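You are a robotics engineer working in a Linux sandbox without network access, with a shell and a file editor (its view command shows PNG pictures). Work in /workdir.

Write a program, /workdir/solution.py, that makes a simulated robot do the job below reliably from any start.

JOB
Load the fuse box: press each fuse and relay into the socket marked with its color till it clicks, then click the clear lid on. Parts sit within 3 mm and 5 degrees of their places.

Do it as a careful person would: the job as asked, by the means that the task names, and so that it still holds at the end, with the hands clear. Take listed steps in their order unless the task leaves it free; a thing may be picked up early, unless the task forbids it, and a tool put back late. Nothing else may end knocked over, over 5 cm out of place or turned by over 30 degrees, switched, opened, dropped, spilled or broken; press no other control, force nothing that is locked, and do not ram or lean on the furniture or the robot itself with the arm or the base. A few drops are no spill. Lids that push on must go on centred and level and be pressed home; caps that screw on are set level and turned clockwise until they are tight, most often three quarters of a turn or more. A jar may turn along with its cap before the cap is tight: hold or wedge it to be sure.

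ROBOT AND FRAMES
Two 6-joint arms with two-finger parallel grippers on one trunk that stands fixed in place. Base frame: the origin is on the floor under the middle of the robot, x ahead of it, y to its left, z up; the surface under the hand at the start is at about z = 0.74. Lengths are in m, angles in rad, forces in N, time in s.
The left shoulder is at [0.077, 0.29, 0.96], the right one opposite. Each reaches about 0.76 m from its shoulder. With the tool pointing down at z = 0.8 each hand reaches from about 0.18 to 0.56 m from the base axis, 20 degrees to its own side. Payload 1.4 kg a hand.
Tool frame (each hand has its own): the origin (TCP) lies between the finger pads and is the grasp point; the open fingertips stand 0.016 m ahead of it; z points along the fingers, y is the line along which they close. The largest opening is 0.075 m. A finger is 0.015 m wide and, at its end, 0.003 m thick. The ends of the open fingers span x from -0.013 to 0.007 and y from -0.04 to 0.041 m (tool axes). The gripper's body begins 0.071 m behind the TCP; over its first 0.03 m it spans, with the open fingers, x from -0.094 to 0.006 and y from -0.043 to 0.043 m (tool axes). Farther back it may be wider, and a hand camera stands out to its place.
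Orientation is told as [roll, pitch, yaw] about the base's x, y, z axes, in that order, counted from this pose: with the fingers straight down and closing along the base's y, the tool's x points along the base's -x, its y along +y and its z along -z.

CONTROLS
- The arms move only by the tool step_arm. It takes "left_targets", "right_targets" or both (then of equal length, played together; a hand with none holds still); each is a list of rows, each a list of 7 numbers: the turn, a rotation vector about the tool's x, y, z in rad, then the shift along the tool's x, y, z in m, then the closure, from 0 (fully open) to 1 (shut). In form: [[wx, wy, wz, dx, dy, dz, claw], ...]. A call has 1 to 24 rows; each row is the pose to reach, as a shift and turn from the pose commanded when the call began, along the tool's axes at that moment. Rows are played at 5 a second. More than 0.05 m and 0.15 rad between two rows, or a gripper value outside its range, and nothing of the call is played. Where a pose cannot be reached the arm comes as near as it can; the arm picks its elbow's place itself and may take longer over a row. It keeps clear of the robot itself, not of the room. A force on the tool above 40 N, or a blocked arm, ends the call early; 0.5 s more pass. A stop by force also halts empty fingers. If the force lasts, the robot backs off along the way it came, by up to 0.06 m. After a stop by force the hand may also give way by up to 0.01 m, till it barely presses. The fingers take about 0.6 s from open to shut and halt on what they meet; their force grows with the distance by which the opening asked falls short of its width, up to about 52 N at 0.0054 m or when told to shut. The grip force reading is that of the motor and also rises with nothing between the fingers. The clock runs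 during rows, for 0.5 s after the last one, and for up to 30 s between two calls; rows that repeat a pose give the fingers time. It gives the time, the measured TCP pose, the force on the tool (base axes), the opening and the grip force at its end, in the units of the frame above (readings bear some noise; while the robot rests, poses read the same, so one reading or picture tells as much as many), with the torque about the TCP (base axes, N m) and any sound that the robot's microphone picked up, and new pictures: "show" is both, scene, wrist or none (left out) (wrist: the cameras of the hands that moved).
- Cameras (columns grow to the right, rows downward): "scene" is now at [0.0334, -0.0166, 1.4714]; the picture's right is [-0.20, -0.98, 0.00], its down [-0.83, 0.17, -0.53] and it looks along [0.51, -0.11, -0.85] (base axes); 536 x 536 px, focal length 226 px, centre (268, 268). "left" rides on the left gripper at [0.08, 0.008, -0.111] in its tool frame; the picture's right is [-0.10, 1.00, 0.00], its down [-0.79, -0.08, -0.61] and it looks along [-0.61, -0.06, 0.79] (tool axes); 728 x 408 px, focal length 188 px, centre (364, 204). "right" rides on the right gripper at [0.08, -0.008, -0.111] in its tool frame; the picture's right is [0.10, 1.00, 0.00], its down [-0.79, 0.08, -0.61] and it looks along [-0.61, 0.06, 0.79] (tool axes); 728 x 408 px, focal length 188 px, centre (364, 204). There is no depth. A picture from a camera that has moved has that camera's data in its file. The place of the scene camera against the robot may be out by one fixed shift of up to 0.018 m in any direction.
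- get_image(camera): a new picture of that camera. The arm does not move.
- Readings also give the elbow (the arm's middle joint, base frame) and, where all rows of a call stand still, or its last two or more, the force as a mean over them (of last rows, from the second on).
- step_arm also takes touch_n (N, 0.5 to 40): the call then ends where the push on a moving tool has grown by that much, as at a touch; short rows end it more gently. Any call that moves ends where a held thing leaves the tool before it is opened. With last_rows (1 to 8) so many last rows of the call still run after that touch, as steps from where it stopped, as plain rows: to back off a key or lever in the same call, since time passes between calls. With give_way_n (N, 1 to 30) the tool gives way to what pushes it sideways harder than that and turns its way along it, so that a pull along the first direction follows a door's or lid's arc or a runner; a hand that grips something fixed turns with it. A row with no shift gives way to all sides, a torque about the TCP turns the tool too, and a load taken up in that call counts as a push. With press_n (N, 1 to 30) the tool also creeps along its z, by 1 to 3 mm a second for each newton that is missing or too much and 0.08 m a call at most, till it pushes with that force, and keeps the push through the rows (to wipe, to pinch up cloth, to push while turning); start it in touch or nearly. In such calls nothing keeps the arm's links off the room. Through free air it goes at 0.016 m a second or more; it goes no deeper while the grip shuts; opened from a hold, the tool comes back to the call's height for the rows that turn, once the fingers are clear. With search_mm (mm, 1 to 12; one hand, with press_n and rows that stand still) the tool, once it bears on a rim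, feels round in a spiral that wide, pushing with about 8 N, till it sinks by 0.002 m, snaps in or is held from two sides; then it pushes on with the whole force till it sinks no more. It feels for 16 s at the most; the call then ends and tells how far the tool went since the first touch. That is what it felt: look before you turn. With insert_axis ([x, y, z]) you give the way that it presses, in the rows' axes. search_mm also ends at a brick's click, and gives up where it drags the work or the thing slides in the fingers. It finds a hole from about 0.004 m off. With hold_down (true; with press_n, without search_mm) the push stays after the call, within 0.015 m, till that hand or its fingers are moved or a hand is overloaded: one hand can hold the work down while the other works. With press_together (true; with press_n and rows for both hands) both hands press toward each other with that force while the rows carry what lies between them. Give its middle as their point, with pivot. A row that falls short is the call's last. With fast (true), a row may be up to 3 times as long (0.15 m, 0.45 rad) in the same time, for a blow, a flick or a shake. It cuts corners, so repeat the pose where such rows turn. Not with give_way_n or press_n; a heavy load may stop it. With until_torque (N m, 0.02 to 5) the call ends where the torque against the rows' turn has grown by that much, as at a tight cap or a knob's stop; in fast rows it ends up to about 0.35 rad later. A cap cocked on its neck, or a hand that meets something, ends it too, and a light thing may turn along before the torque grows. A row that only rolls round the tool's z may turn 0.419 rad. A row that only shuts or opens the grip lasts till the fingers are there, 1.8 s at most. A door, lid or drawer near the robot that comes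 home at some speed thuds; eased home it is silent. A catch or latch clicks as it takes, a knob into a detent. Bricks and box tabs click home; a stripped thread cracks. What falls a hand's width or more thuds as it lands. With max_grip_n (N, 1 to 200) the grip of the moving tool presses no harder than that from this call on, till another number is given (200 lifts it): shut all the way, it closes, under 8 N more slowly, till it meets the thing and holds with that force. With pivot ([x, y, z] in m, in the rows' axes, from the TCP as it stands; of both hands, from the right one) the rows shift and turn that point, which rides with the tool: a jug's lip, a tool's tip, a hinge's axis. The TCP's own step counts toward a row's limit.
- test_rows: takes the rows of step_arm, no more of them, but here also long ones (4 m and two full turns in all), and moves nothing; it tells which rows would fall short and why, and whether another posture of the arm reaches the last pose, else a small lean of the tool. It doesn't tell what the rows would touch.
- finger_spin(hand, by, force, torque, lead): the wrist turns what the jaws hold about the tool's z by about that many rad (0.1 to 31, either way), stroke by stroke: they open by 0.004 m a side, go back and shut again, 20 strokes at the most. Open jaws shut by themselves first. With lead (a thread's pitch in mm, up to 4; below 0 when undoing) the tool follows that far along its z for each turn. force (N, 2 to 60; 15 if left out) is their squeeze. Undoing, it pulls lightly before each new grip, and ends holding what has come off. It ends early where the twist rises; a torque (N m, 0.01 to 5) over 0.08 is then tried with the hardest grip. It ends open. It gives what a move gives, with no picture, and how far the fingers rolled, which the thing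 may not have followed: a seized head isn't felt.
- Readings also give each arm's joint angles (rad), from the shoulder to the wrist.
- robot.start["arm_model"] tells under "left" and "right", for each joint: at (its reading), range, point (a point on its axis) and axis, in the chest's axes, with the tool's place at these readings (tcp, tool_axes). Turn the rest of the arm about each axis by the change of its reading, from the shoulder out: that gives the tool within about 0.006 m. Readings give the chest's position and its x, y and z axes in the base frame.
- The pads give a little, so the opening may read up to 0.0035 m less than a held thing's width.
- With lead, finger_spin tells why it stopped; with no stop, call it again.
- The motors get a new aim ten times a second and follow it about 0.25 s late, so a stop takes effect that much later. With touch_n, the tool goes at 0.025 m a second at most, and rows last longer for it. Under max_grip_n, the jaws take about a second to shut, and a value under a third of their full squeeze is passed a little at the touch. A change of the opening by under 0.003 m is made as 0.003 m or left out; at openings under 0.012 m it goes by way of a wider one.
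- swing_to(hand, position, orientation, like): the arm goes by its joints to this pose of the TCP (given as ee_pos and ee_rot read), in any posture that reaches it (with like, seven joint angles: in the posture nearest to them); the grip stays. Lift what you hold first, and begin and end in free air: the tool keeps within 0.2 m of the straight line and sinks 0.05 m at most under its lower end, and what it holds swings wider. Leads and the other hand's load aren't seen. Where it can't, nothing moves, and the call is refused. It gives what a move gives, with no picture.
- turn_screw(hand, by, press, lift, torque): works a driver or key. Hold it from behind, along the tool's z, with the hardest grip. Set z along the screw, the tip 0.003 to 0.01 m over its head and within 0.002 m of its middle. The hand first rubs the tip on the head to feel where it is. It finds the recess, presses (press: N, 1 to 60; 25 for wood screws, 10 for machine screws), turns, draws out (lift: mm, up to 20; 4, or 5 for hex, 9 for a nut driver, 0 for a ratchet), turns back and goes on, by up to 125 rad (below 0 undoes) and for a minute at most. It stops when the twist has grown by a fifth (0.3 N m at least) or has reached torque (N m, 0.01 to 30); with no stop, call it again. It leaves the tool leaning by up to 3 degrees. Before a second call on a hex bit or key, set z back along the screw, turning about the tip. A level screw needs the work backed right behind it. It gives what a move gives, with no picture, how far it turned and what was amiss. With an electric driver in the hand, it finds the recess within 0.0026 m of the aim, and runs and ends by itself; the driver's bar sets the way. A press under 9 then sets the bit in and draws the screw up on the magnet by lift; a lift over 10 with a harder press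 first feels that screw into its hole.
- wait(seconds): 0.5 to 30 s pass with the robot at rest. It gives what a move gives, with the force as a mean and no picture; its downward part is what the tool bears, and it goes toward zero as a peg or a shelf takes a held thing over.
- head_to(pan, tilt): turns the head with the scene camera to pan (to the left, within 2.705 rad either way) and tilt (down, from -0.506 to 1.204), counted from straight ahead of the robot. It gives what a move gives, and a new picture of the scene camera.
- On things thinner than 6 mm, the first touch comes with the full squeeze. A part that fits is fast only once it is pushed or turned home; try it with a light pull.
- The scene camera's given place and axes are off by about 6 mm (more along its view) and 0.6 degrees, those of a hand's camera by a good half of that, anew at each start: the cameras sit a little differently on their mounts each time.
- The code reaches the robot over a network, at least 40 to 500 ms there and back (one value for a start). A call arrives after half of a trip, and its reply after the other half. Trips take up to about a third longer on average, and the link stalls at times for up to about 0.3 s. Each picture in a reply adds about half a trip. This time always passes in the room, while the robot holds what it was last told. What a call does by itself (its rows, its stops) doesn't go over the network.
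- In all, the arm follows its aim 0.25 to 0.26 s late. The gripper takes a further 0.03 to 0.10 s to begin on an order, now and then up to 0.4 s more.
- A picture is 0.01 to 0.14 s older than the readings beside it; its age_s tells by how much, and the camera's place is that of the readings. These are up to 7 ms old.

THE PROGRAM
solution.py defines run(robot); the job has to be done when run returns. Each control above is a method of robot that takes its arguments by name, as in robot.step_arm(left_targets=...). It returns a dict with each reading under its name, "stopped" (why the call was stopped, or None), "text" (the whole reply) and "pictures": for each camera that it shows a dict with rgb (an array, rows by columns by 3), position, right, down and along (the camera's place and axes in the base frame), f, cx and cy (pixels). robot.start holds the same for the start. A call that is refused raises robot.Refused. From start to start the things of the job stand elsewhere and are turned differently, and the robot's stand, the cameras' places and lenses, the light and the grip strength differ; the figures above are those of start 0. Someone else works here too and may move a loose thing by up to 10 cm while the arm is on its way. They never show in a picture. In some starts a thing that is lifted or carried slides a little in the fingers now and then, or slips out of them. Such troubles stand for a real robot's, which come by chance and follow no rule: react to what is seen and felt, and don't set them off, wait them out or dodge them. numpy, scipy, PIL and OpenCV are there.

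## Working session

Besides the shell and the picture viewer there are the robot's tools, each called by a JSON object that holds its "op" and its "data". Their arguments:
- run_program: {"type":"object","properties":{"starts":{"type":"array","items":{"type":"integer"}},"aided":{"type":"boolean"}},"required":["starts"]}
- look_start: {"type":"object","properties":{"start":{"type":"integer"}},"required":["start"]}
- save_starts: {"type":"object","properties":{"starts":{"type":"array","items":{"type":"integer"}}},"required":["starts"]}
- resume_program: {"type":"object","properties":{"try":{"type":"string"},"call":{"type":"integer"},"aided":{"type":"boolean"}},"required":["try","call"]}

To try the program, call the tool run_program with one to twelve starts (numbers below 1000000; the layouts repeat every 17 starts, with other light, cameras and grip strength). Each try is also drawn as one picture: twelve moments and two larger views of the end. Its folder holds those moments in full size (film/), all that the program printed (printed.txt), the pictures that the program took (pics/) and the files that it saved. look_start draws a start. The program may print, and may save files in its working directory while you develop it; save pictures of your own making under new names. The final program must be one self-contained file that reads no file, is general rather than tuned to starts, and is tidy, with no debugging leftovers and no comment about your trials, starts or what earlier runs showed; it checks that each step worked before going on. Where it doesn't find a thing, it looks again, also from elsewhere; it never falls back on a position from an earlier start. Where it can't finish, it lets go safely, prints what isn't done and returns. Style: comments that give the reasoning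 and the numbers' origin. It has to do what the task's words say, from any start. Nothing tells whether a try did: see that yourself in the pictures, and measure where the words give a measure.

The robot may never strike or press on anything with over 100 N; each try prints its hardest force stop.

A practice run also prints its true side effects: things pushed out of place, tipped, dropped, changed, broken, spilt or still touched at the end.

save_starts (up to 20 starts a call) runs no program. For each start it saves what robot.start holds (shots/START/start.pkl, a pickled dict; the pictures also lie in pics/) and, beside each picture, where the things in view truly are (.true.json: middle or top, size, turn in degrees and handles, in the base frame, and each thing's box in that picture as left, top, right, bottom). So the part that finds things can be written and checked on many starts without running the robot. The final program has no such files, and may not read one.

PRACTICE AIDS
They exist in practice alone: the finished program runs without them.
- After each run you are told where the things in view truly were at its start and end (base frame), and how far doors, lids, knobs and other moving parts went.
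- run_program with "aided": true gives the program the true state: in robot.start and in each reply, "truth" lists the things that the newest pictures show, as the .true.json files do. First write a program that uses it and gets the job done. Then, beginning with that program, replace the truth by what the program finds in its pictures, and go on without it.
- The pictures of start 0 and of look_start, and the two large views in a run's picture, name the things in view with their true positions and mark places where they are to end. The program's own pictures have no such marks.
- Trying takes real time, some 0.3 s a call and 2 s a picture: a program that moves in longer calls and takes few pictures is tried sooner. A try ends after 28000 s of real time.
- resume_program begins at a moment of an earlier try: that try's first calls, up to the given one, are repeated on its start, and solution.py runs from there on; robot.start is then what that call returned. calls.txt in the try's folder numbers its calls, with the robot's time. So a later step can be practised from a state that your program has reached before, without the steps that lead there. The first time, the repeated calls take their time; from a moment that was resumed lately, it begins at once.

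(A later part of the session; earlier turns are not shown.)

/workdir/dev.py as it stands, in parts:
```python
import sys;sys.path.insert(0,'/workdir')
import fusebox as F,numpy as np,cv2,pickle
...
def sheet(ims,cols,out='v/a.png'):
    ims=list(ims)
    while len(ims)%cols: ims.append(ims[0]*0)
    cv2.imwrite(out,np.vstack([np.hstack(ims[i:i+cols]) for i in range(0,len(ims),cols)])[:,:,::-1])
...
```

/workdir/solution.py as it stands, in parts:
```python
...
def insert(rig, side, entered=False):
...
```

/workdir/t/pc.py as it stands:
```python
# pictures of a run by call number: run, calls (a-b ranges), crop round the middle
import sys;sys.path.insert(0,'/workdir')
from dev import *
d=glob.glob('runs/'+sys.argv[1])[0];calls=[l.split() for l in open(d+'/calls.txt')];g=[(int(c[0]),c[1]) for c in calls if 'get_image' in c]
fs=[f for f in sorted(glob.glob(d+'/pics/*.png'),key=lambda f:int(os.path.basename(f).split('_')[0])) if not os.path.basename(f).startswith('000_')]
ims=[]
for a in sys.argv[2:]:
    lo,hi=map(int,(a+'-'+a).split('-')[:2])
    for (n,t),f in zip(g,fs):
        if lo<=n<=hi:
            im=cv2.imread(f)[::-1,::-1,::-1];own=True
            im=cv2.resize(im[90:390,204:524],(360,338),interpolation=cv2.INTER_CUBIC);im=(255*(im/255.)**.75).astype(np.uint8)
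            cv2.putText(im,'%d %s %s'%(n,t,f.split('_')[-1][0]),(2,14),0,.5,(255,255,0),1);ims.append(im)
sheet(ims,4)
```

```bash
cd /workdir && cmp solution.py solution_037.py
cat > t/ends.py <<'EOF'
import sys;sys.path.insert(0,'/workdir')
from dev import *
from PIL import Image
ims=[]
for d in sorted(glob.glob('runs/%s_start*'%sys.argv[1])):
    fs=[f for f in sorted(glob.glob(d+'/pics/*.png'),key=lambda f:int(os.path.basename(f).split('_')[0]))]
    f=[f for f in fs if 'left' in f][-1];a=cv2.imread(f)[::-1,::-1,::-1]
    a=cv2.resize(a[150:400,194:534],(245,180),interpolation=cv2.INTER_AREA);a=(255*(a/255.)**.75).astype(np.uint8)
    b=cv2.imread(sorted(glob.glob(d+'/film/*.png'))[-1])[:,:,::-1];h=b.shape[0]
    b=cv2.resize(b[int(.33*h):int(.78*h)],(400,180),interpolation=cv2.INTER_AREA)
    im=np.ascontiguousarray(np.hstack([b,a]));cv2.putText(im,d.split('start')[-1],(2,14),0,.5,(255,255,0),1);ims.append(im)
sheet(ims,2)
EOF
./py t/ends.py 037
```

```text
(no output)
```

View /workdir/v/a.png

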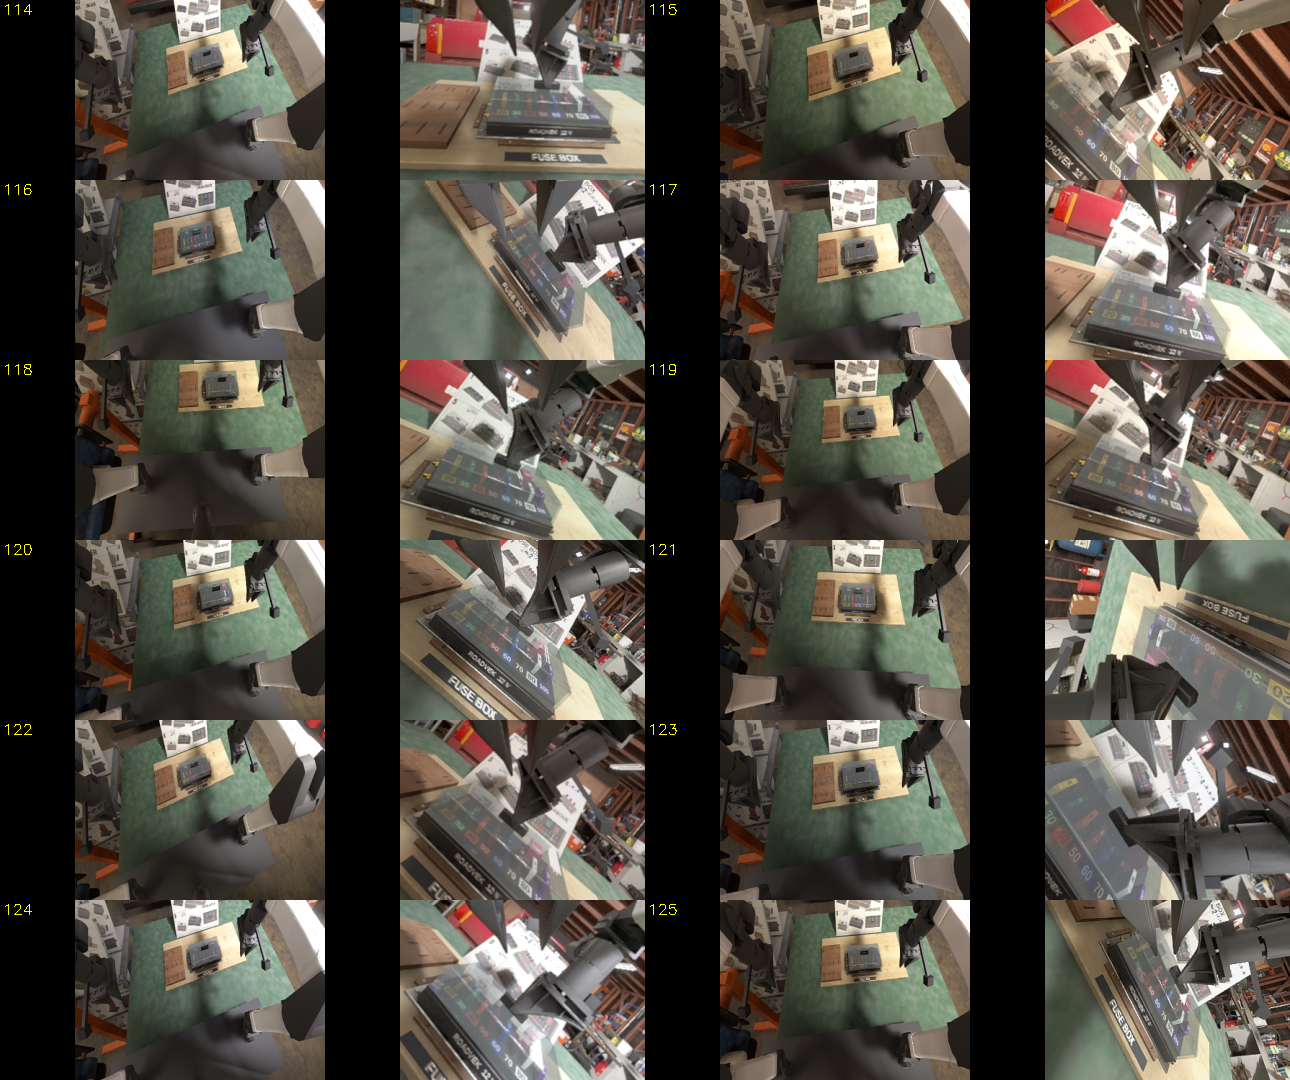

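{"op": "run_program", "data": {"starts": [126,127,128,129,130,131,132,133,134,135,136,137]}}

```text
start 126: the program ran to its end; ended at 1392 s after 672 calls; force stops 0; side effects: none; picture: runs/043_start126/film.png
truly, at the start (base frame, m): yellow maxi fuse middle [0.515, 0.095, 0.774], turned -90.0 degrees; green maxi fuse middle [0.398, -0.091, 0.759], turned -169.0 degrees; orange maxi fuse middle [0.622, -0.118, 0.759], turned 7.0 degrees; red maxi fuse middle [0.374, -0.06, 0.744], turned 93.0 degrees; blue maxi fuse middle [0.363, -0.026, 0.744], turned -166.0 degrees; brown maxi fuse middle [0.515, 0.058, 0.774], turned -90.0 degrees; white maxi fuse middle [0.372, 0.057, 0.744], turned 121.0 degrees; purple maxi fuse middle [0.608, 0.18, 0.744], turned 134.0 degrees; horn relay middle [0.677, 0.138, 0.769], turned -86.0 degrees; fan relay middle [0.649, -0.237, 0.769], turned -135.0 degrees; pump relay middle [0.663, 0.073, 0.769], turned 153.0 degrees; fuse box lid middle [0.542, -0.507, 0.786], turned -95.0 degrees; black fuse panel middle [0.505, -0.18, 0.775], turned -90.0 degrees; fuse box parts board middle [0.545, -0.18, 0.754], turned -90.0 degrees
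truly, at the end (base frame, m): yellow maxi fuse middle [0.488, -0.085, 0.8], turned -90.0 degrees; green maxi fuse middle [0.487, -0.112, 0.8], turned -90.0 degrees; orange maxi fuse middle [0.487, -0.139, 0.8], turned 90.0 degrees; red maxi fuse middle [0.488, -0.166, 0.8], turned 90.0 degrees; blue maxi fuse middle [0.488, -0.193, 0.8], turned 90.0 degrees; brown maxi fuse middle [0.487, -0.22, 0.8], turned -90.0 degrees; white maxi fuse middle [0.487, -0.247, 0.8], turned 90.0 degrees; purple maxi fuse middle [0.487, -0.274, 0.8], turned -90.0 degrees; horn relay middle [0.536, -0.11, 0.803], turned 90.0 degrees; fan relay middle [0.537, -0.18, 0.803], turned 90.0 degrees; pump relay middle [0.536, -0.25, 0.803], turned 90.0 degrees; fuse box lid middle [0.505, -0.18, 0.816], turned 90.0 degrees; black fuse panel middle [0.505, -0.18, 0.775], turned -90.0 degrees; fuse box parts board middle [0.545, -0.18, 0.754], turned -90.0 degrees
the right fingers came down on something beside the fan relay
All fuses and relays are in, and the lid is on.

start 127: the program ran to its end; ended at 1840 s after 732 calls; force stops 0; side effects: none; picture: runs/043_start127/film.png
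truly, at the start (base frame, m): yellow maxi fuse middle [0.662, 0.109, 0.759], turned 104.0 degrees; green maxi fuse middle [0.368, -0.04, 0.744], turned 119.0 degrees; orange maxi fuse middle [0.65, -0.094, 0.759], turned -98.0 degrees; red maxi fuse middle [0.445, 0.132, 0.774], turned -90.0 degrees; blue maxi fuse middle [0.404, -0.04, 0.759], turned -163.0 degrees; brown maxi fuse middle [0.674, 0.069, 0.759], turned -116.0 degrees; white maxi fuse middle [0.417, 0.177, 0.744], turned -15.0 degrees; purple maxi fuse middle [0.488, 0.184, 0.744], turned 59.0 degrees; horn relay middle [0.545, 0.203, 0.754], turned 104.0 degrees; fan relay middle [0.655, -0.283, 0.769], turned 119.0 degrees; pump relay middle [0.58, 0.207, 0.758], turned -163.0 degrees; fuse box lid middle [0.485, -0.51, 0.78], turned 155.0 degrees; black fuse panel middle [0.505, -0.18, 0.775], turned -90.0 degrees; fuse box parts board middle [0.545, -0.18, 0.754], turned -90.0 degrees
truly, at the end (base frame, m): yellow maxi fuse middle [0.487, -0.085, 0.8], turned -90.0 degrees; green maxi fuse middle [0.488, -0.112, 0.8], turned -90.0 degrees; orange maxi fuse middle [0.488, -0.139, 0.8], turned 90.0 degrees; red maxi fuse middle [0.488, -0.166, 0.8], turned -90.0 degrees; blue maxi fuse middle [0.487, -0.193, 0.8], turned -90.0 degrees; brown maxi fuse middle [0.488, -0.22, 0.8], turned -90.0 degrees; white maxi fuse middle [0.488, -0.247, 0.8], turned -90.0 degrees; purple maxi fuse middle [0.487, -0.274, 0.8], turned -90.0 degrees; horn relay middle [0.537, -0.11, 0.803], turned 90.0 degrees; fan relay middle [0.536, -0.18, 0.803], turned 90.0 degrees; pump relay middle [0.537, -0.25, 0.803], turned 90.0 degrees; fuse box lid middle [0.506, -0.18, 0.816], turned -90.0 degrees; black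 fuse panel middle [0.506, -0.18, 0.775], turned -90.0 degrees; fuse box parts board middle [0.545, -0.18, 0.754], turned -90.0 degrees
the orange fuse is not where it was
All fuses and relays are in, and the lid is on.

start 128: the program ran to its end; ended at 1539 s after 778 calls; force stops 0; side effects: none; picture: runs/043_start128/film.png
truly, at the start (base frame, m): yellow maxi fuse middle [0.515, 0.195, 0.774], turned -90.0 degrees; green maxi fuse middle [0.369, -0.026, 0.744], turned -110.0 degrees; orange maxi fuse middle [0.627, 0.045, 0.759], turned -49.0 degrees; red maxi fuse middle [0.359, 0.113, 0.744], turned -7.0 degrees; blue maxi fuse middle [0.376, 0.171, 0.744], turned -58.0 degrees; brown maxi fuse middle [0.651, 0.207, 0.759], turned 9.0 degrees; white maxi fuse middle [0.397, 0.064, 0.759], turned -165.0 degrees; purple maxi fuse middle [0.612, 0.278, 0.744], turned 8.0 degrees; horn relay middle [0.647, 0.151, 0.769], turned -100.0 degrees; fan relay middle [0.597, 0.12, 0.776], turned -90.0 degrees; pump relay middle [0.523, 0.31, 0.754], turned 82.0 degrees; fuse box lid middle [0.497, -0.365, 0.786], turned 79.0 degrees; black fuse panel middle [0.505, -0.08, 0.775], turned -90.0 degrees; fuse box parts board middle [0.545, -0.08, 0.754], turned -90.0 degrees
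truly, at the end (base frame, m): yellow maxi fuse middle [0.488, 0.015, 0.8], turned -90.0 degrees; green maxi fuse middle [0.488, -0.012, 0.8], turned -90.0 degrees; orange maxi fuse middle [0.487, -0.039, 0.8], turned 90.0 degrees; red maxi fuse middle [0.488, -0.066, 0.8], turned 90.0 degrees; blue maxi fuse middle [0.488, -0.093, 0.8], turned 90.0 degrees; brown maxi fuse middle [0.488, -0.12, 0.8], turned -90.0 degrees; white maxi fuse middle [0.487, -0.147, 0.8], turned -90.0 degrees; purple maxi fuse middle [0.488, -0.174, 0.8], turned 90.0 degrees; horn relay middle [0.537, -0.01, 0.803], turned -90.0 degrees; fan relay middle [0.537, -0.08, 0.803], turned 90.0 degrees; pump relay middle [0.537, -0.15, 0.803], turned 90.0 degrees; fuse box lid middle [0.506, -0.08, 0.816], turned -90.0 degrees; black fuse panel middle [0.506, -0.08, 0.775], turned -90.0 degrees
the orange fuse slipped out of the left hand
the left fingers came down on something beside the blue fuse
the fan relay is not where it was
All fuses and relays are in, and the lid is on.

start 129: the program ran to its end; ended at 1515 s after 762 calls; force stops 1, the hardest at 40 N; side effects: none; picture: runs/043_start129/film.png
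truly, at the start (base frame, m): yellow maxi fuse middle [0.545, 0.23, 0.744], turned -55.0 degrees; green maxi fuse middle [0.378, -0.008, 0.744], turned 81.0 degrees; orange maxi fuse middle [0.671, 0.053, 0.759], turned -178.0 degrees; red maxi fuse middle [0.366, 0.026, 0.744], turned 178.0 degrees; blue maxi fuse middle [0.367, 0.122, 0.744], turned -102.0 degrees; brown maxi fuse middle [0.648, 0.155, 0.759], turned -176.0 degrees; white maxi fuse middle [0.403, -0.048, 0.759], turned -168.0 degrees; purple maxi fuse middle [0.515, 0.182, 0.774], turned -90.0 degrees; horn relay middle [0.685, 0.158, 0.769], turned -14.0 degrees; fan relay middle [0.617, -0.062, 0.769], turned 70.0 degrees; pump relay middle [0.633, 0.249, 0.754], turned 86.0 degrees; fuse box lid middle [0.509, -0.439, 0.786], turned -90.0 degrees; black fuse panel middle [0.505, -0.13, 0.775], turned -90.0 degrees; fuse box parts board middle [0.545, -0.13, 0.754], turned -90.0 degrees
truly, at the end (base frame, m): yellow maxi fuse middle [0.486, -0.036, 0.8], turned -90.0 degrees; green maxi fuse middle [0.486, -0.063, 0.8], turned 90.0 degrees; orange maxi fuse middle [0.486, -0.09, 0.8], turned 90.0 degrees; red maxi fuse middle [0.486, -0.117, 0.8], turned 90.0 degrees; blue maxi fuse middle [0.486, -0.144, 0.8], turned -90.0 degrees; brown maxi fuse middle [0.485, -0.171, 0.801], turned 90.0 degrees; white maxi fuse middle [0.486, -0.198, 0.8], turned 90.0 degrees; purple maxi fuse middle [0.486, -0.225, 0.8], turned -90.0 degrees; horn relay middle [0.535, -0.06, 0.803], turned 90.0 degrees; fan relay middle [0.535, -0.13, 0.803], turned 90.0 degrees; pump relay middle [0.535, -0.2, 0.803], turned 90.0 degrees; fuse box lid middle [0.505, -0.13, 0.816], turned 90.0 degrees; black fuse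 panel middle [0.505, -0.13, 0.775], turned -90.0 degrees; fuse box parts board middle [0.545, -0.13, 0.754], turned -90.0 degrees
the left fingers did not shut on the white fuse
the left arm was stopped on its way
the horn relay is not where it was
All fuses and relays are in, and the lid is on.

start 130: the program ran to its end; ended at 1565 s after 726 calls; force stops 0; side effects: none; picture: runs/043_start130/film.png
truly, at the start (base frame, m): yellow maxi fuse middle [0.515, 0.145, 0.774], turned -90.0 degrees; green maxi fuse middle [0.346, 0.077, 0.744], turned 101.0 degrees; orange maxi fuse middle [0.597, -0.084, 0.761], turned 14.0 degrees; red maxi fuse middle [0.401, -0.084, 0.759], turned -157.0 degrees; blue maxi fuse middle [0.395, 0.083, 0.759], turned 170.0 degrees; brown maxi fuse middle [0.663, 0.125, 0.759], turned -91.0 degrees; white maxi fuse middle [0.379, 0.02, 0.744], turned -64.0 degrees; purple maxi fuse middle [0.533, 0.226, 0.744], turned -110.0 degrees; horn relay middle [0.597, 0.126, 0.776], turned -90.0 degrees; fan relay middle [0.649, -0.043, 0.769], turned -124.0 degrees; pump relay middle [0.667, 0.191, 0.769], turned -40.0 degrees; fuse box lid middle [0.522, -0.447, 0.786], turned -125.0 degrees; black fuse panel middle [0.505, -0.13, 0.775], turned -90.0 degrees; fuse box parts board middle [0.545, -0.13, 0.754], turned -90.0 degrees
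truly, at the end (base frame, m): yellow maxi fuse middle [0.488, -0.035, 0.8], turned -90.0 degrees; green maxi fuse middle [0.488, -0.062, 0.8], turned -90.0 degrees; orange maxi fuse middle [0.488, -0.089, 0.8], turned 90.0 degrees; red maxi fuse middle [0.488, -0.116, 0.8], turned 90.0 degrees; blue maxi fuse middle [0.488, -0.143, 0.8], turned 90.0 degrees; brown maxi fuse middle [0.487, -0.17, 0.8], turned -90.0 degrees; white maxi fuse middle [0.487, -0.197, 0.8], turned -90.0 degrees; purple maxi fuse middle [0.488, -0.224, 0.8], turned 90.0 degrees; horn relay middle [0.536, -0.06, 0.803], turned 90.0 degrees; fan relay middle [0.537, -0.13, 0.803], turned -90.0 degrees; pump relay middle [0.537, -0.2, 0.803], turned 90.0 degrees; fuse box lid middle [0.506, -0.13, 0.816], turned -90.0 degrees; black fuse panel middle [0.506, -0.13, 0.775], turned -90.0 degrees; fuse box parts board middle [0.545, -0.13, 0.754], turned -90.0 degrees
the brown fuse is not where it was
All fuses and relays are in, and the lid is on.

start 131: the program ran to its end; ended at 1814 s after 751 calls; force stops 0; side effects: none; picture: runs/043_start131/film.png
truly, at the start (base frame, m): yellow maxi fuse middle [0.515, 0.095, 0.774], turned -90.0 degrees; green maxi fuse middle [0.367, 0.049, 0.744], turned -38.0 degrees; orange maxi fuse middle [0.602, -0.199, 0.759], turned 86.0 degrees; red maxi fuse middle [0.369, -0.054, 0.744], turned 104.0 degrees; blue maxi fuse middle [0.375, -0.107, 0.744], turned -96.0 degrees; brown maxi fuse middle [0.526, 0.188, 0.744], turned 151.0 degrees; white maxi fuse middle [0.448, 0.178, 0.744], turned -85.0 degrees; purple maxi fuse middle [0.515, 0.132, 0.774], turned -90.0 degrees; horn relay middle [0.729, 0.136, 0.754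], turned 26.0 degrees; fan relay middle [0.64, -0.226, 0.769], turned 169.0 degrees; pump relay middle [0.597, 0.132, 0.776], turned -90.0 degrees; fuse box lid middle [0.515, -0.526, 0.784], turned -19.0 degrees; black fuse panel middle [0.505, -0.18, 0.775], turned -90.0 degrees; fuse box parts board middle [0.545, -0.18, 0.754], turned -90.0 degrees; mailer leaflet middle [0.617, 0.71, 0.913], turned -90.0 degrees
truly, at the end (base frame, m): yellow maxi fuse middle [0.488, -0.085, 0.8], turned -90.0 degrees; green maxi fuse middle [0.487, -0.112, 0.8], turned -90.0 degrees; orange maxi fuse middle [0.488, -0.139, 0.801], turned 90.0 degrees; red maxi fuse middle [0.487, -0.166, 0.8], turned -90.0 degrees; blue maxi fuse middle [0.488, -0.193, 0.8], turned -90.0 degrees; brown maxi fuse middle [0.487, -0.22, 0.8], turned -90.0 degrees; white maxi fuse middle [0.487, -0.247, 0.8], turned 90.0 degrees; purple maxi fuse middle [0.488, -0.274, 0.8], turned -90.0 degrees; horn relay middle [0.537, -0.11, 0.803], turned 90.0 degrees; fan relay middle [0.536, -0.18, 0.803], turned 90.0 degrees; pump relay middle [0.537, -0.25, 0.803], turned 90.0 degrees; fuse box lid middle [0.505, -0.18, 0.816], turned 90.0 degrees; black fuse panel middle [0.505, -0.18, 0.775], turned -90.0 degrees; fuse box parts board middle [0.545, -0.18, 0.754], turned -90.0 degrees
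the orange fuse is not where it was
All fuses and relays are in, and the lid is on.

start 132: the program ran to its end; ended at 1679 s after 817 calls; force stops 0; side effects: none; picture: runs/043_start132/film.png
truly, at the start (base frame, m): yellow maxi fuse middle [0.515, 0.095, 0.774], turned -90.0 degrees; green maxi fuse middle [0.383, 0.095, 0.751], turned 171.0 degrees; orange maxi fuse middle [0.564, -0.019, 0.759], turned 6.0 degrees; red maxi fuse middle [0.444, 0.178, 0.744], turned -53.0 degrees; blue maxi fuse middle [0.376, -0.101, 0.744], turned 15.0 degrees; brown maxi fuse middle [0.538, 0.175, 0.744], turned 99.0 degrees; white maxi fuse middle [0.385, -0.058, 0.751], turned -178.0 degrees; purple maxi fuse middle [0.515, 0.132, 0.774], turned -90.0 degrees; horn relay middle [0.655, 0.094, 0.769], turned 168.0 degrees; fan relay middle [0.65, -0.04, 0.769], turned 177.0 degrees; pump relay middle [0.618, 0.186, 0.754], turned -176.0 degrees; fuse box lid middle [0.523, -0.492, 0.786], turned -2.0 degrees; black fuse panel middle [0.505, -0.18, 0.775], turned -90.0 degrees; fuse box parts board middle [0.545, -0.18, 0.754], turned -90.0 degrees; mailer leaflet middle [0.617, 0.71, 0.913], turned -90.0 degrees
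truly, at the end (base frame, m): yellow maxi fuse middle [0.487, -0.085, 0.8], turned -90.0 degrees; green maxi fuse middle [0.487, -0.112, 0.8], turned -90.0 degrees; orange maxi fuse middle [0.488, -0.139, 0.8], turned 90.0 degrees; red maxi fuse middle [0.487, -0.166, 0.8], turned 90.0 degrees; blue maxi fuse middle [0.487, -0.193, 0.8], turned 90.0 degrees; brown maxi fuse middle [0.487, -0.22, 0.8], turned 90.0 degrees; white maxi fuse middle [0.488, -0.247, 0.8], turned -90.0 degrees; purple maxi fuse middle [0.488, -0.274, 0.8], turned -90.0 degrees; horn relay middle [0.537, -0.11, 0.803], turned -90.0 degrees; fan relay middle [0.537, -0.18, 0.803], turned -90.0 degrees; pump relay middle [0.536, -0.25, 0.803], turned 90.0 degrees; fuse box lid middle [0.506, -0.18, 0.816], turned 90.0 degrees; black fuse panel middle [0.506, -0.18, 0.775], turned -90.0 degrees; fuse box parts board middle [0.545, -0.18, 0.754], turned -90.0 degrees
the horn relay slipped out of the right hand
the horn relay cannot be handed over as it is held
All fuses and relays are in, and the lid is on.

start 133: the program ran to its end; ended at 1764 s after 791 calls; force stops 0; side effects: none; picture: runs/043_start133/film.png
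truly, at the start (base frame, m): yellow maxi fuse middle [0.554, 0.276, 0.751], turned 117.0 degrees; green maxi fuse middle [0.397, 0.172, 0.759], turned 176.0 degrees; orange maxi fuse middle [0.673, -0.076, 0.759], turned 114.0 degrees; red maxi fuse middle [0.403, 0.259, 0.759], turned 124.0 degrees; blue maxi fuse middle [0.469, 0.269, 0.752], turned 87.0 degrees; brown maxi fuse middle [0.649, 0.272, 0.752], turned 68.0 degrees; white maxi fuse middle [0.379, -0.012, 0.744], turned -154.0 degrees; purple maxi fuse middle [0.515, 0.232, 0.774], turned -90.0 degrees; horn relay middle [0.597, 0.176, 0.776], turned -90.0 degrees; fan relay middle [0.613, 0.073, 0.769], turned 147.0 degrees; pump relay middle [0.67, 0.199, 0.769], turned -114.0 degrees; fuse box lid middle [0.512, -0.368, 0.786], turned 84.0 degrees; black fuse panel middle [0.505, -0.08, 0.775], turned -90.0 degrees; fuse box parts board middle [0.545, -0.08, 0.754], turned -90.0 degrees
truly, at the end (base frame, m): yellow maxi fuse middle [0.487, 0.015, 0.8], turned 90.0 degrees; green maxi fuse middle [0.488, -0.012, 0.8], turned 90.0 degrees; orange maxi fuse middle [0.488, -0.039, 0.8], turned 90.0 degrees; red maxi fuse middle [0.488, -0.066, 0.8], turned 90.0 degrees; blue maxi fuse middle [0.487, -0.093, 0.8], turned 90.0 degrees; brown maxi fuse middle [0.487, -0.12, 0.8], turned -90.0 degrees; white maxi fuse middle [0.488, -0.147, 0.8], turned 90.0 degrees; purple maxi fuse middle [0.487, -0.174, 0.8], turned 90.0 degrees; horn relay middle [0.537, -0.009, 0.803], turned -90.0 degrees; fan relay middle [0.537, -0.079, 0.803], turned -90.0 degrees; pump relay middle [0.537, -0.149, 0.803], turned 90.0 degrees; fuse box lid middle [0.506, -0.079, 0.816], turned -90.0 degrees; black fuse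 panel middle [0.506, -0.079, 0.775], turned -90.0 degrees
All fuses and relays are in, and the lid is on.

start 134: the program ran to its end; ended at 1452 s after 727 calls; force stops 0; side effects: none; picture: runs/043_start134/film.png
truly, at the start (base frame, m): yellow maxi fuse middle [0.515, 0.095, 0.774], turned -90.0 degrees; green maxi fuse middle [0.403, -0.069, 0.759], turned -166.0 degrees; orange maxi fuse middle [0.61, -0.042, 0.759], turned 118.0 degrees; red maxi fuse middle [0.371, 0.056, 0.744], turned 174.0 degrees; blue maxi fuse middle [0.38, -0.117, 0.751], turned 157.0 degrees; brown maxi fuse middle [0.663, 0.103, 0.759], turned 12.0 degrees; white maxi fuse middle [0.42, 0.174, 0.752], turned 104.0 degrees; purple maxi fuse middle [0.515, 0.132, 0.774], turned -90.0 degrees; horn relay middle [0.511, 0.197, 0.754], turned 107.0 degrees; fan relay middle [0.668, -0.03, 0.769], turned 178.0 degrees; pump relay middle [0.662, 0.154, 0.769], turned 111.0 degrees; fuse box lid middle [0.571, -0.518, 0.786], turned -77.0 degrees; black fuse panel middle [0.505, -0.18, 0.775], turned -90.0 degrees; fuse box parts board middle [0.545, -0.18, 0.754], turned -90.0 degrees
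truly, at the end (base frame, m): yellow maxi fuse middle [0.488, -0.085, 0.8], turned -90.0 degrees; green maxi fuse middle [0.487, -0.112, 0.8], turned 90.0 degrees; orange maxi fuse middle [0.488, -0.139, 0.8], turned 90.0 degrees; red maxi fuse middle [0.487, -0.166, 0.8], turned 90.0 degrees; blue maxi fuse middle [0.487, -0.193, 0.8], turned 90.0 degrees; brown maxi fuse middle [0.488, -0.22, 0.8], turned -90.0 degrees; white maxi fuse middle [0.488, -0.247, 0.8], turned -90.0 degrees; purple maxi fuse middle [0.488, -0.274, 0.8], turned 90.0 degrees; horn relay middle [0.537, -0.11, 0.803], turned 90.0 degrees; fan relay middle [0.537, -0.18, 0.803], turned -90.0 degrees; pump relay middle [0.537, -0.25, 0.803], turned 90.0 degrees; fuse box lid middle [0.506, -0.18, 0.816], turned 90.0 degrees; black fuse panel middle [0.506, -0.18, 0.775], turned -90.0 degrees; fuse box parts board middle [0.545, -0.18, 0.754], turned -90.0 degrees
the blue fuse is not where it was
All fuses and relays are in, and the lid is on.

start 135: the program ran to its end; ended at 1546 s after 770 calls; force stops 0; side effects: none; picture: runs/043_start135/film.png
truly, at the start (base frame, m): yellow maxi fuse middle [0.523, 0.173, 0.751], turned 110.0 degrees; green maxi fuse middle [0.394, 0.07, 0.759], turned -176.0 degrees; orange maxi fuse middle [0.623, -0.205, 0.759], turned -53.0 degrees; red maxi fuse middle [0.377, -0.115, 0.744], turned 29.0 degrees; blue maxi fuse middle [0.401, -0.258, 0.759], turned -180.0 degrees; brown maxi fuse middle [0.641, 0.18, 0.744], turned 129.0 degrees; white maxi fuse middle [0.354, 0.069, 0.744], turned 8.0 degrees; purple maxi fuse middle [0.568, 0.19, 0.744], turned -171.0 degrees; horn relay middle [0.73, 0.091, 0.754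], turned -5.0 degrees; fan relay middle [0.625, -0.251, 0.769], turned -99.0 degrees; pump relay middle [0.597, 0.132, 0.776], turned -90.0 degrees; fuse box lid middle [0.552, -0.536, 0.785], turned -68.0 degrees; black fuse panel middle [0.505, -0.18, 0.775], turned -90.0 degrees; fuse box parts board middle [0.545, -0.18, 0.754], turned -90.0 degrees; mailer leaflet middle [0.617, 0.71, 0.913], turned -90.0 degrees
truly, at the end (base frame, m): yellow maxi fuse middle [0.487, -0.086, 0.8], turned 90.0 degrees; green maxi fuse middle [0.487, -0.113, 0.8], turned 90.0 degrees; orange maxi fuse middle [0.487, -0.14, 0.8], turned -90.0 degrees; red maxi fuse middle [0.487, -0.167, 0.8], turned -90.0 degrees; blue maxi fuse middle [0.488, -0.194, 0.8], turned 90.0 degrees; brown maxi fuse middle [0.487, -0.221, 0.8], turned -90.0 degrees; white maxi fuse middle [0.487, -0.248, 0.8], turned 90.0 degrees; purple maxi fuse middle [0.487, -0.275, 0.8], turned -90.0 degrees; horn relay middle [0.536, -0.111, 0.803], turned 90.0 degrees; fan relay middle [0.536, -0.181, 0.803], turned -90.0 degrees; pump relay middle [0.536, -0.251, 0.803], turned 90.0 degrees; fuse box lid middle [0.505, -0.181, 0.816], turned 90.0 degrees; black fuse panel middle [0.505, -0.181, 0.775], turned -90.0 degrees; fuse box parts board middle [0.545, -0.18, 0.754], turned -90.0 degrees
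the purple fuse cannot be handed over as it is held
All fuses and relays are in, and the lid is on.

start 136: the program ran to its end; ended at 1549 s after 781 calls; force stops 0; side effects: none; picture: runs/043_start136/film.png
truly, at the start (base frame, m): yellow maxi fuse middle [0.632, 0.178, 0.744], turned -154.0 degrees; green maxi fuse middle [0.441, 0.18, 0.744], turned 172.0 degrees; orange maxi fuse middle [0.651, -0.052, 0.759], turned 92.0 degrees; red maxi fuse middle [0.402, -0.043, 0.759], turned -167.0 degrees; blue maxi fuse middle [0.38, -0.193, 0.751], turned -164.0 degrees; brown maxi fuse middle [0.515, 0.058, 0.774], turned -90.0 degrees; white maxi fuse middle [0.372, 0.079, 0.757], turned 154.0 degrees; purple maxi fuse middle [0.501, 0.179, 0.744], turned 3.0 degrees; horn relay middle [0.597, 0.21, 0.754], turned 96.0 degrees; fan relay middle [0.617, -0.14, 0.769], turned -25.0 degrees; pump relay middle [0.656, 0.1, 0.769], turned 68.0 degrees; fuse box lid middle [0.516, -0.486, 0.786], turned 109.0 degrees; black fuse panel middle [0.505, -0.18, 0.775], turned -90.0 degrees; fuse box parts board middle [0.545, -0.18, 0.754], turned -90.0 degrees
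truly, at the end (base frame, m): yellow maxi fuse middle [0.487, -0.085, 0.8], turned 90.0 degrees; green maxi fuse middle [0.487, -0.112, 0.8], turned 90.0 degrees; orange maxi fuse middle [0.487, -0.139, 0.8], turned 90.0 degrees; red maxi fuse middle [0.487, -0.166, 0.8], turned 90.0 degrees; blue maxi fuse middle [0.487, -0.193, 0.8], turned 90.0 degrees; brown maxi fuse middle [0.486, -0.22, 0.8], turned -90.0 degrees; white maxi fuse middle [0.486, -0.247, 0.8], turned -90.0 degrees; purple maxi fuse middle [0.486, -0.274, 0.8], turned 90.0 degrees; horn relay middle [0.537, -0.11, 0.803], turned 90.0 degrees; fan relay middle [0.536, -0.18, 0.803], turned -90.0 degrees; pump relay middle [0.536, -0.25, 0.803], turned 90.0 degrees; fuse box lid middle [0.505, -0.18, 0.816], turned -90.0 degrees; black fuse panel middle [0.505, -0.18, 0.775], turned -90.0 degrees; fuse box parts board middle [0.545, -0.18, 0.754], turned -90.0 degrees
the pump relay is not where it was
no clear path for the left arm
All fuses and relays are in, and the lid is on.

start 137: the program ran to its end; ended at 1351 s after 676 calls; force stops 0; side effects: none; picture: runs/043_start137/film.png
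truly, at the start (base frame, m): yellow maxi fuse middle [0.515, 0.045, 0.774], turned -90.0 degrees; green maxi fuse middle [0.387, -0.205, 0.752], turned 179.0 degrees; orange maxi fuse middle [0.515, -0.029, 0.774], turned -90.0 degrees; red maxi fuse middle [0.381, -0.087, 0.751], turned 150.0 degrees; blue maxi fuse middle [0.382, -0.143, 0.752], turned 180.0 degrees; brown maxi fuse middle [0.515, 0.008, 0.774], turned -90.0 degrees; white maxi fuse middle [0.366, -0.032, 0.744], turned -168.0 degrees; purple maxi fuse middle [0.673, 0.152, 0.744], turned 96.0 degrees; horn relay middle [0.669, 0.04, 0.769], turned 129.0 degrees; fan relay middle [0.627, -0.122, 0.769], turned 121.0 degrees; pump relay middle [0.515, 0.161, 0.754], turned 50.0 degrees; fuse box lid middle [0.581, -0.548, 0.786], turned 117.0 degrees; black fuse panel middle [0.505, -0.23, 0.775], turned -90.0 degrees; fuse box parts board middle [0.545, -0.23, 0.754], turned -90.0 degrees; mailer leaflet middle [0.617, 0.66, 0.913], turned -90.0 degrees
truly, at the end (base frame, m): yellow maxi fuse middle [0.487, -0.135, 0.8], turned -90.0 degrees; green maxi fuse middle [0.487, -0.162, 0.8], turned 90.0 degrees; orange maxi fuse middle [0.488, -0.189, 0.8], turned -90.0 degrees; red maxi fuse middle [0.487, -0.216, 0.8], turned -90.0 degrees; blue maxi fuse middle [0.487, -0.243, 0.8], turned -90.0 degrees; brown maxi fuse middle [0.487, -0.27, 0.8], turned -90.0 degrees; white maxi fuse middle [0.488, -0.297, 0.8], turned 90.0 degrees; purple maxi fuse middle [0.487, -0.324, 0.8], turned -90.0 degrees; horn relay middle [0.536, -0.16, 0.803], turned 90.0 degrees; fan relay middle [0.536, -0.23, 0.803], turned 90.0 degrees; pump relay middle [0.536, -0.3, 0.803], turned -90.0 degrees; fuse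 box lid middle [0.505, -0.23, 0.816], turned -90.0 degrees; black fuse panel middle [0.505, -0.23, 0.775], turned -90.0 degrees; fuse box parts board middle [0.545, -0.23, 0.754], turned -90.0 degrees
the pump relay slipped out of the left hand
All fuses and relays are in, and the lid is on.
```

```bash
cd /workdir
awk '{k=substr($4,1,2); printf "%s", (k=="st"?".":(k=="ge"?"g":"S("$1")"))} END{print ""}' runs/043_start129/calls.txt; ./py t/ends.py 043
```

```text
S(1).S(3).g..g.g..g.g.g.g.g..g.S(26).g..g.g..g.g.g.g.g.S(46).g.g..g.........S(63).g.g..g..........g..g..g......S(94)..gg.......S(106).gg.gg.........gg....g.g..g......S(140)..gg.......S(152).gg..gg......S(166)...gg..........gg...S(187).g.g..g.......S(202).g.g.g...g......S(219)..gg........S(232)..gg.gg.........gg....g.g..g.....S(266)..gg........S(279).gg..gg.............gg....g.g..g......S(318)...gg.........S(333).gg.gg.........gg....g.g...g......S(368)..gg.......S(380)..gg..gg.........gg....g.g...g........S(419)..gg.......S(431).gg.gg........gg....g.g.g.g.g..S(463)..S(466).g.g..g..g........S(485)..gg.......S(497).gg..gg.........gg....g.g...g.........g..g..g......S(549)..gg.......S(561).gg..gg........gg....g.g.g..g..S(593).g.g..g..........g.g...g.......S(625)..gg.......S(637)..gg..gg......gg....g..g..g...........g.g..g......S(688)...gg........S(702).gg.gg.........gg....g.g...g......S(737).gg..gg............gg....
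```

```bash
cd /workdir && cp v/a.png v/ends043.png && sed -n 449,470p runs/043_start129/calls.txt | tr '\n' ';'; cat > solution.py <<'EOF'
def run(robot):
    print("\n".join(line for line in robot.start["text"].split("\n") if not line.startswith(("chest", "head"))))
    robot.get_image(camera="left")
    robot.get_image(camera="right")
    robot.get_image(camera="scene")
EOF
```

```text
449 892.0 s step_arm;450 895.3 s step_arm;451 899.6 s step_arm;452 899.7 s get_image;453 905.8 s step_arm;454 905.9 s get_image;455 910.7 s step_arm;456 910.8 s get_image;457 913.8 s step_arm;458 913.9 s get_image;459 918.0 s step_arm;460 918.2 s get_image;461 921.5 s step_arm;462 926.4 s step_arm;463 927.2 s swing_to;464 929.3 s step_arm;465 933.6 s step_arm;466 934.8 s swing_to;467 939.7 s step_arm;468 939.8 s get_image;469 942.6 s step_arm;470 942.7 s get_image;
```

{"op": "resume_program", "data": {"try": "043_start129", "call": 462}}

```text
start 129: the program ran to its end; ended at 927 s after 3 calls; force stops 1, the hardest at 40 N; side effects: none; picture: runs/044_start129/film.png
truly, at the start (base frame, m): yellow maxi fuse middle [0.545, 0.23, 0.744], turned -55.0 degrees; green maxi fuse middle [0.378, -0.008, 0.744], turned 81.0 degrees; orange maxi fuse middle [0.671, 0.053, 0.759], turned -178.0 degrees; red maxi fuse middle [0.366, 0.026, 0.744], turned 178.0 degrees; blue maxi fuse middle [0.367, 0.122, 0.744], turned -102.0 degrees; brown maxi fuse middle [0.648, 0.155, 0.759], turned -176.0 degrees; white maxi fuse middle [0.403, -0.048, 0.759], turned -168.0 degrees; purple maxi fuse middle [0.515, 0.182, 0.774], turned -90.0 degrees; horn relay middle [0.685, 0.158, 0.769], turned -14.0 degrees; fan relay middle [0.617, -0.062, 0.769], turned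 70.0 degrees; pump relay middle [0.633, 0.249, 0.754], turned 86.0 degrees; fuse box lid middle [0.509, -0.439, 0.786], turned -90.0 degrees; black fuse panel middle [0.505, -0.13, 0.775], turned -90.0 degrees; fuse box parts board middle [0.545, -0.13, 0.754], turned -90.0 degrees
truly, at the end (base frame, m): yellow maxi fuse middle [0.545, 0.23, 0.744], turned -55.0 degrees; green maxi fuse middle [0.379, -0.007, 0.744], turned 81.0 degrees; orange maxi fuse middle [0.671, 0.053, 0.759], turned -177.0 degrees; red maxi fuse middle [0.486, -0.117, 0.8], turned 90.0 degrees; blue maxi fuse middle [0.486, -0.144, 0.8], turned -90.0 degrees; brown maxi fuse middle [0.485, -0.171, 0.801], turned 90.0 degrees; white maxi fuse middle [0.486, -0.198, 0.8], turned 90.0 degrees; purple maxi fuse middle [0.486, -0.225, 0.8], turned -90.0 degrees; horn relay middle [0.685, 0.158, 0.769], turned -14.0 degrees; fan relay middle [0.535, -0.13, 0.803], turned 90.0 degrees; pump relay middle [0.535, -0.2, 0.803], turned 90.0 degrees; fuse box lid middle [0.509, -0.439, 0.786], turned -90.0 degrees; fuse box parts board middle [0.545, -0.13, 0.754], turned -90.0 degrees; black fuse panel middle [0.505, -0.13, 0.775], turned -90.0 degrees; fuse box leaflet middle [0.81, -0.13, 0.873], turned -90.0 degrees
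t: 926.4
left_ee_pos: [0.6641, 0.0426, 0.8116]
left_ee_rot: [-0.138, -0.757, 0.17]
left_force: [8.3, -3.7, -0.7]
left_ft_torque: [0.07, 0.05, 0.0]
left_width: 0.045
left_grip_force: 0.0
left_joint angles: [0.447, 1.314, 0.0, 0.534, 0.569, 1.855, 0.452]
left_elbow: [0.3079, 0.1811, 1.0272]
right_ee_pos: [0.2986, -0.33, 1.0255]
right_ee_rot: [0.009, -0.25, -0.182]
right_force: [-0.1, -0.7, -0.1]
right_ft_torque: [0.04, 0.01, 0.01]
right_width: 0.017
right_grip_force: 0.1
right_joint angles: [-0.131, -0.166, 0.0, 1.782, 1.276, 1.574, 0.049]
right_elbow: [0.037, -0.2972, 1.2201]
left joints allow a turn about the tool's z of: [0.349, -1.571]
stops so far: 1, the hardest at 40 N
stopped in row 19 (left hand): the force on the tool passed its limit at 40 N (the readings are from after the stop); the commanded pose is now the measured one
```

```bash
cd /workdir && cp solution_037.py solution.py && cmp solution.py fusebox.py && ls runs/044*/pics && ./py t/pc.py 043_start129 450-476
```

```text
513_left.json
513_left.png
514_right.json
514_right.png
515_scene.json
515_scene.png
```

```bash
cd /workdir && ./py - <<'EOF'
import cv2,numpy as np,glob
d=glob.glob('runs/044*')[0]
l=cv2.imread(d+'/pics/513_left.png')[::-1,::-1];r=cv2.imread(d+'/pics/514_right.png')[::-1,::-1];s=cv2.imread(d+'/pics/515_scene.png')
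s=cv2.resize(s[120:330,130:400],(1049,816),interpolation=cv2.INTER_CUBIC)
cv2.imwrite('v/b.png',cv2.resize(np.hstack([np.vstack([l,r]),s]),None,fx=.75,fy=.75,interpolation=cv2.INTER_AREA))
EOF
```

```text
(no output)
```

View /workdir/v/b.png

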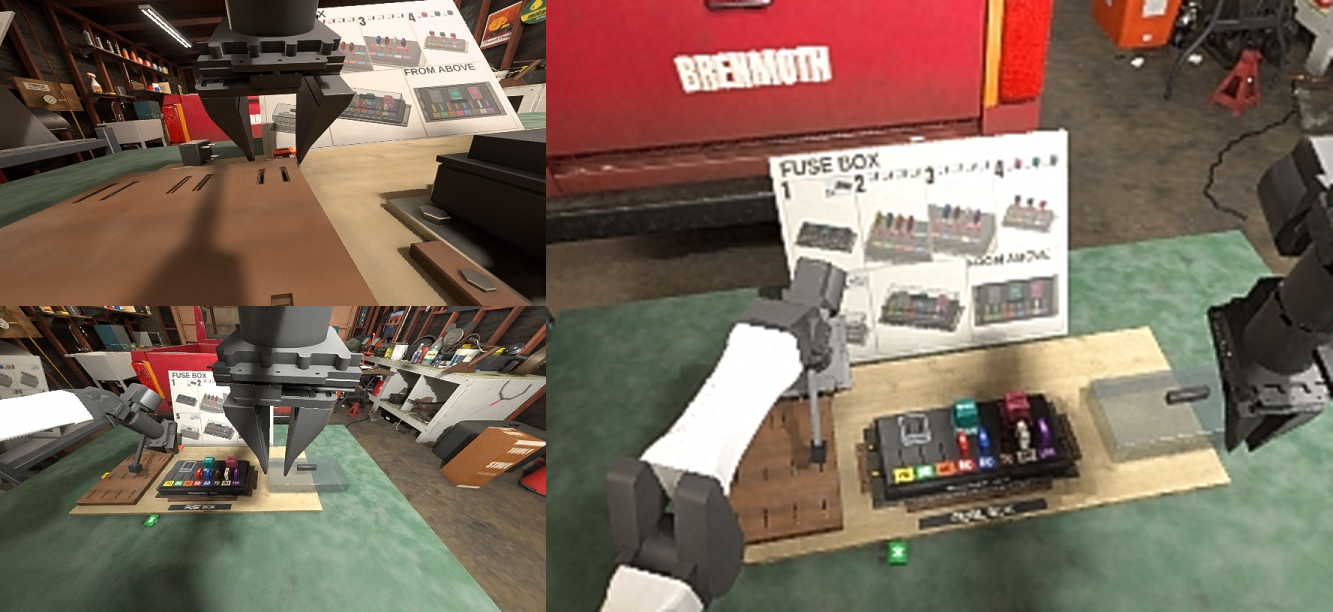

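View /workdir/v/ends043.png

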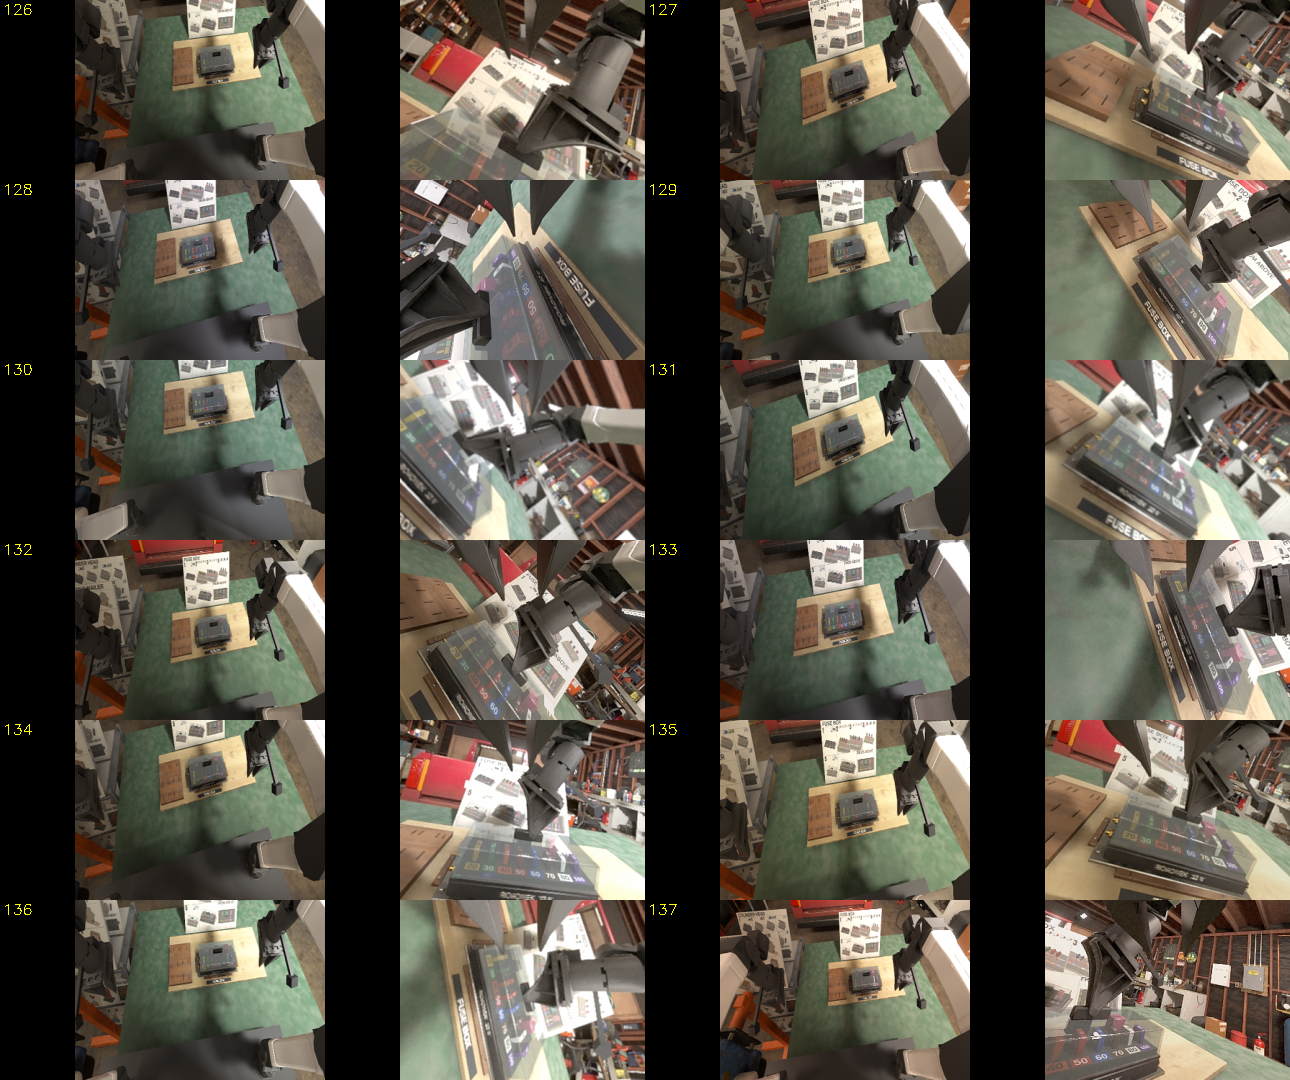

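```bash
cd /workdir; cmp solution.py runs/043_start137/solution.py && cmp solution.py runs/037_start114/solution.py && echo "solution.py is the tested file"; grep -c "open(\|pickle\|truth\|/workdir" solution.py; cat runs/037_start*/printed.txt runs/043_start*/printed.txt | sed -E 's/(left|right) //g; s/the [a-z]+ (fuse|relay|lid)/PART/' | sort | uniq -c | sort -rn
```

```text
solution.py is the tested file
0
     24 All fuses and relays are in, and the lid is on.
     12 PART is not where it was
      8 PART slipped out of the hand
      5 the fingers did not shut on PART
      3 the fingers came down on something beside PART
      3 the arm was stopped on its way
      3 PART cannot be handed over as it is held
      2 PART did not come free
      1 no clear path for the arm
      1 PART does not find its socket
```

```bash
cd /workdir && cmp solution.py solution_037.py && echo same_as_tested && python3 -m py_compile solution.py && echo compiles && wc -l solution.py && grep -nE "open\(|pickle|np\.load|imread|imwrite|truth" solution.py | head
```

```text
same_as_tested
compiles
2388 solution.py
```

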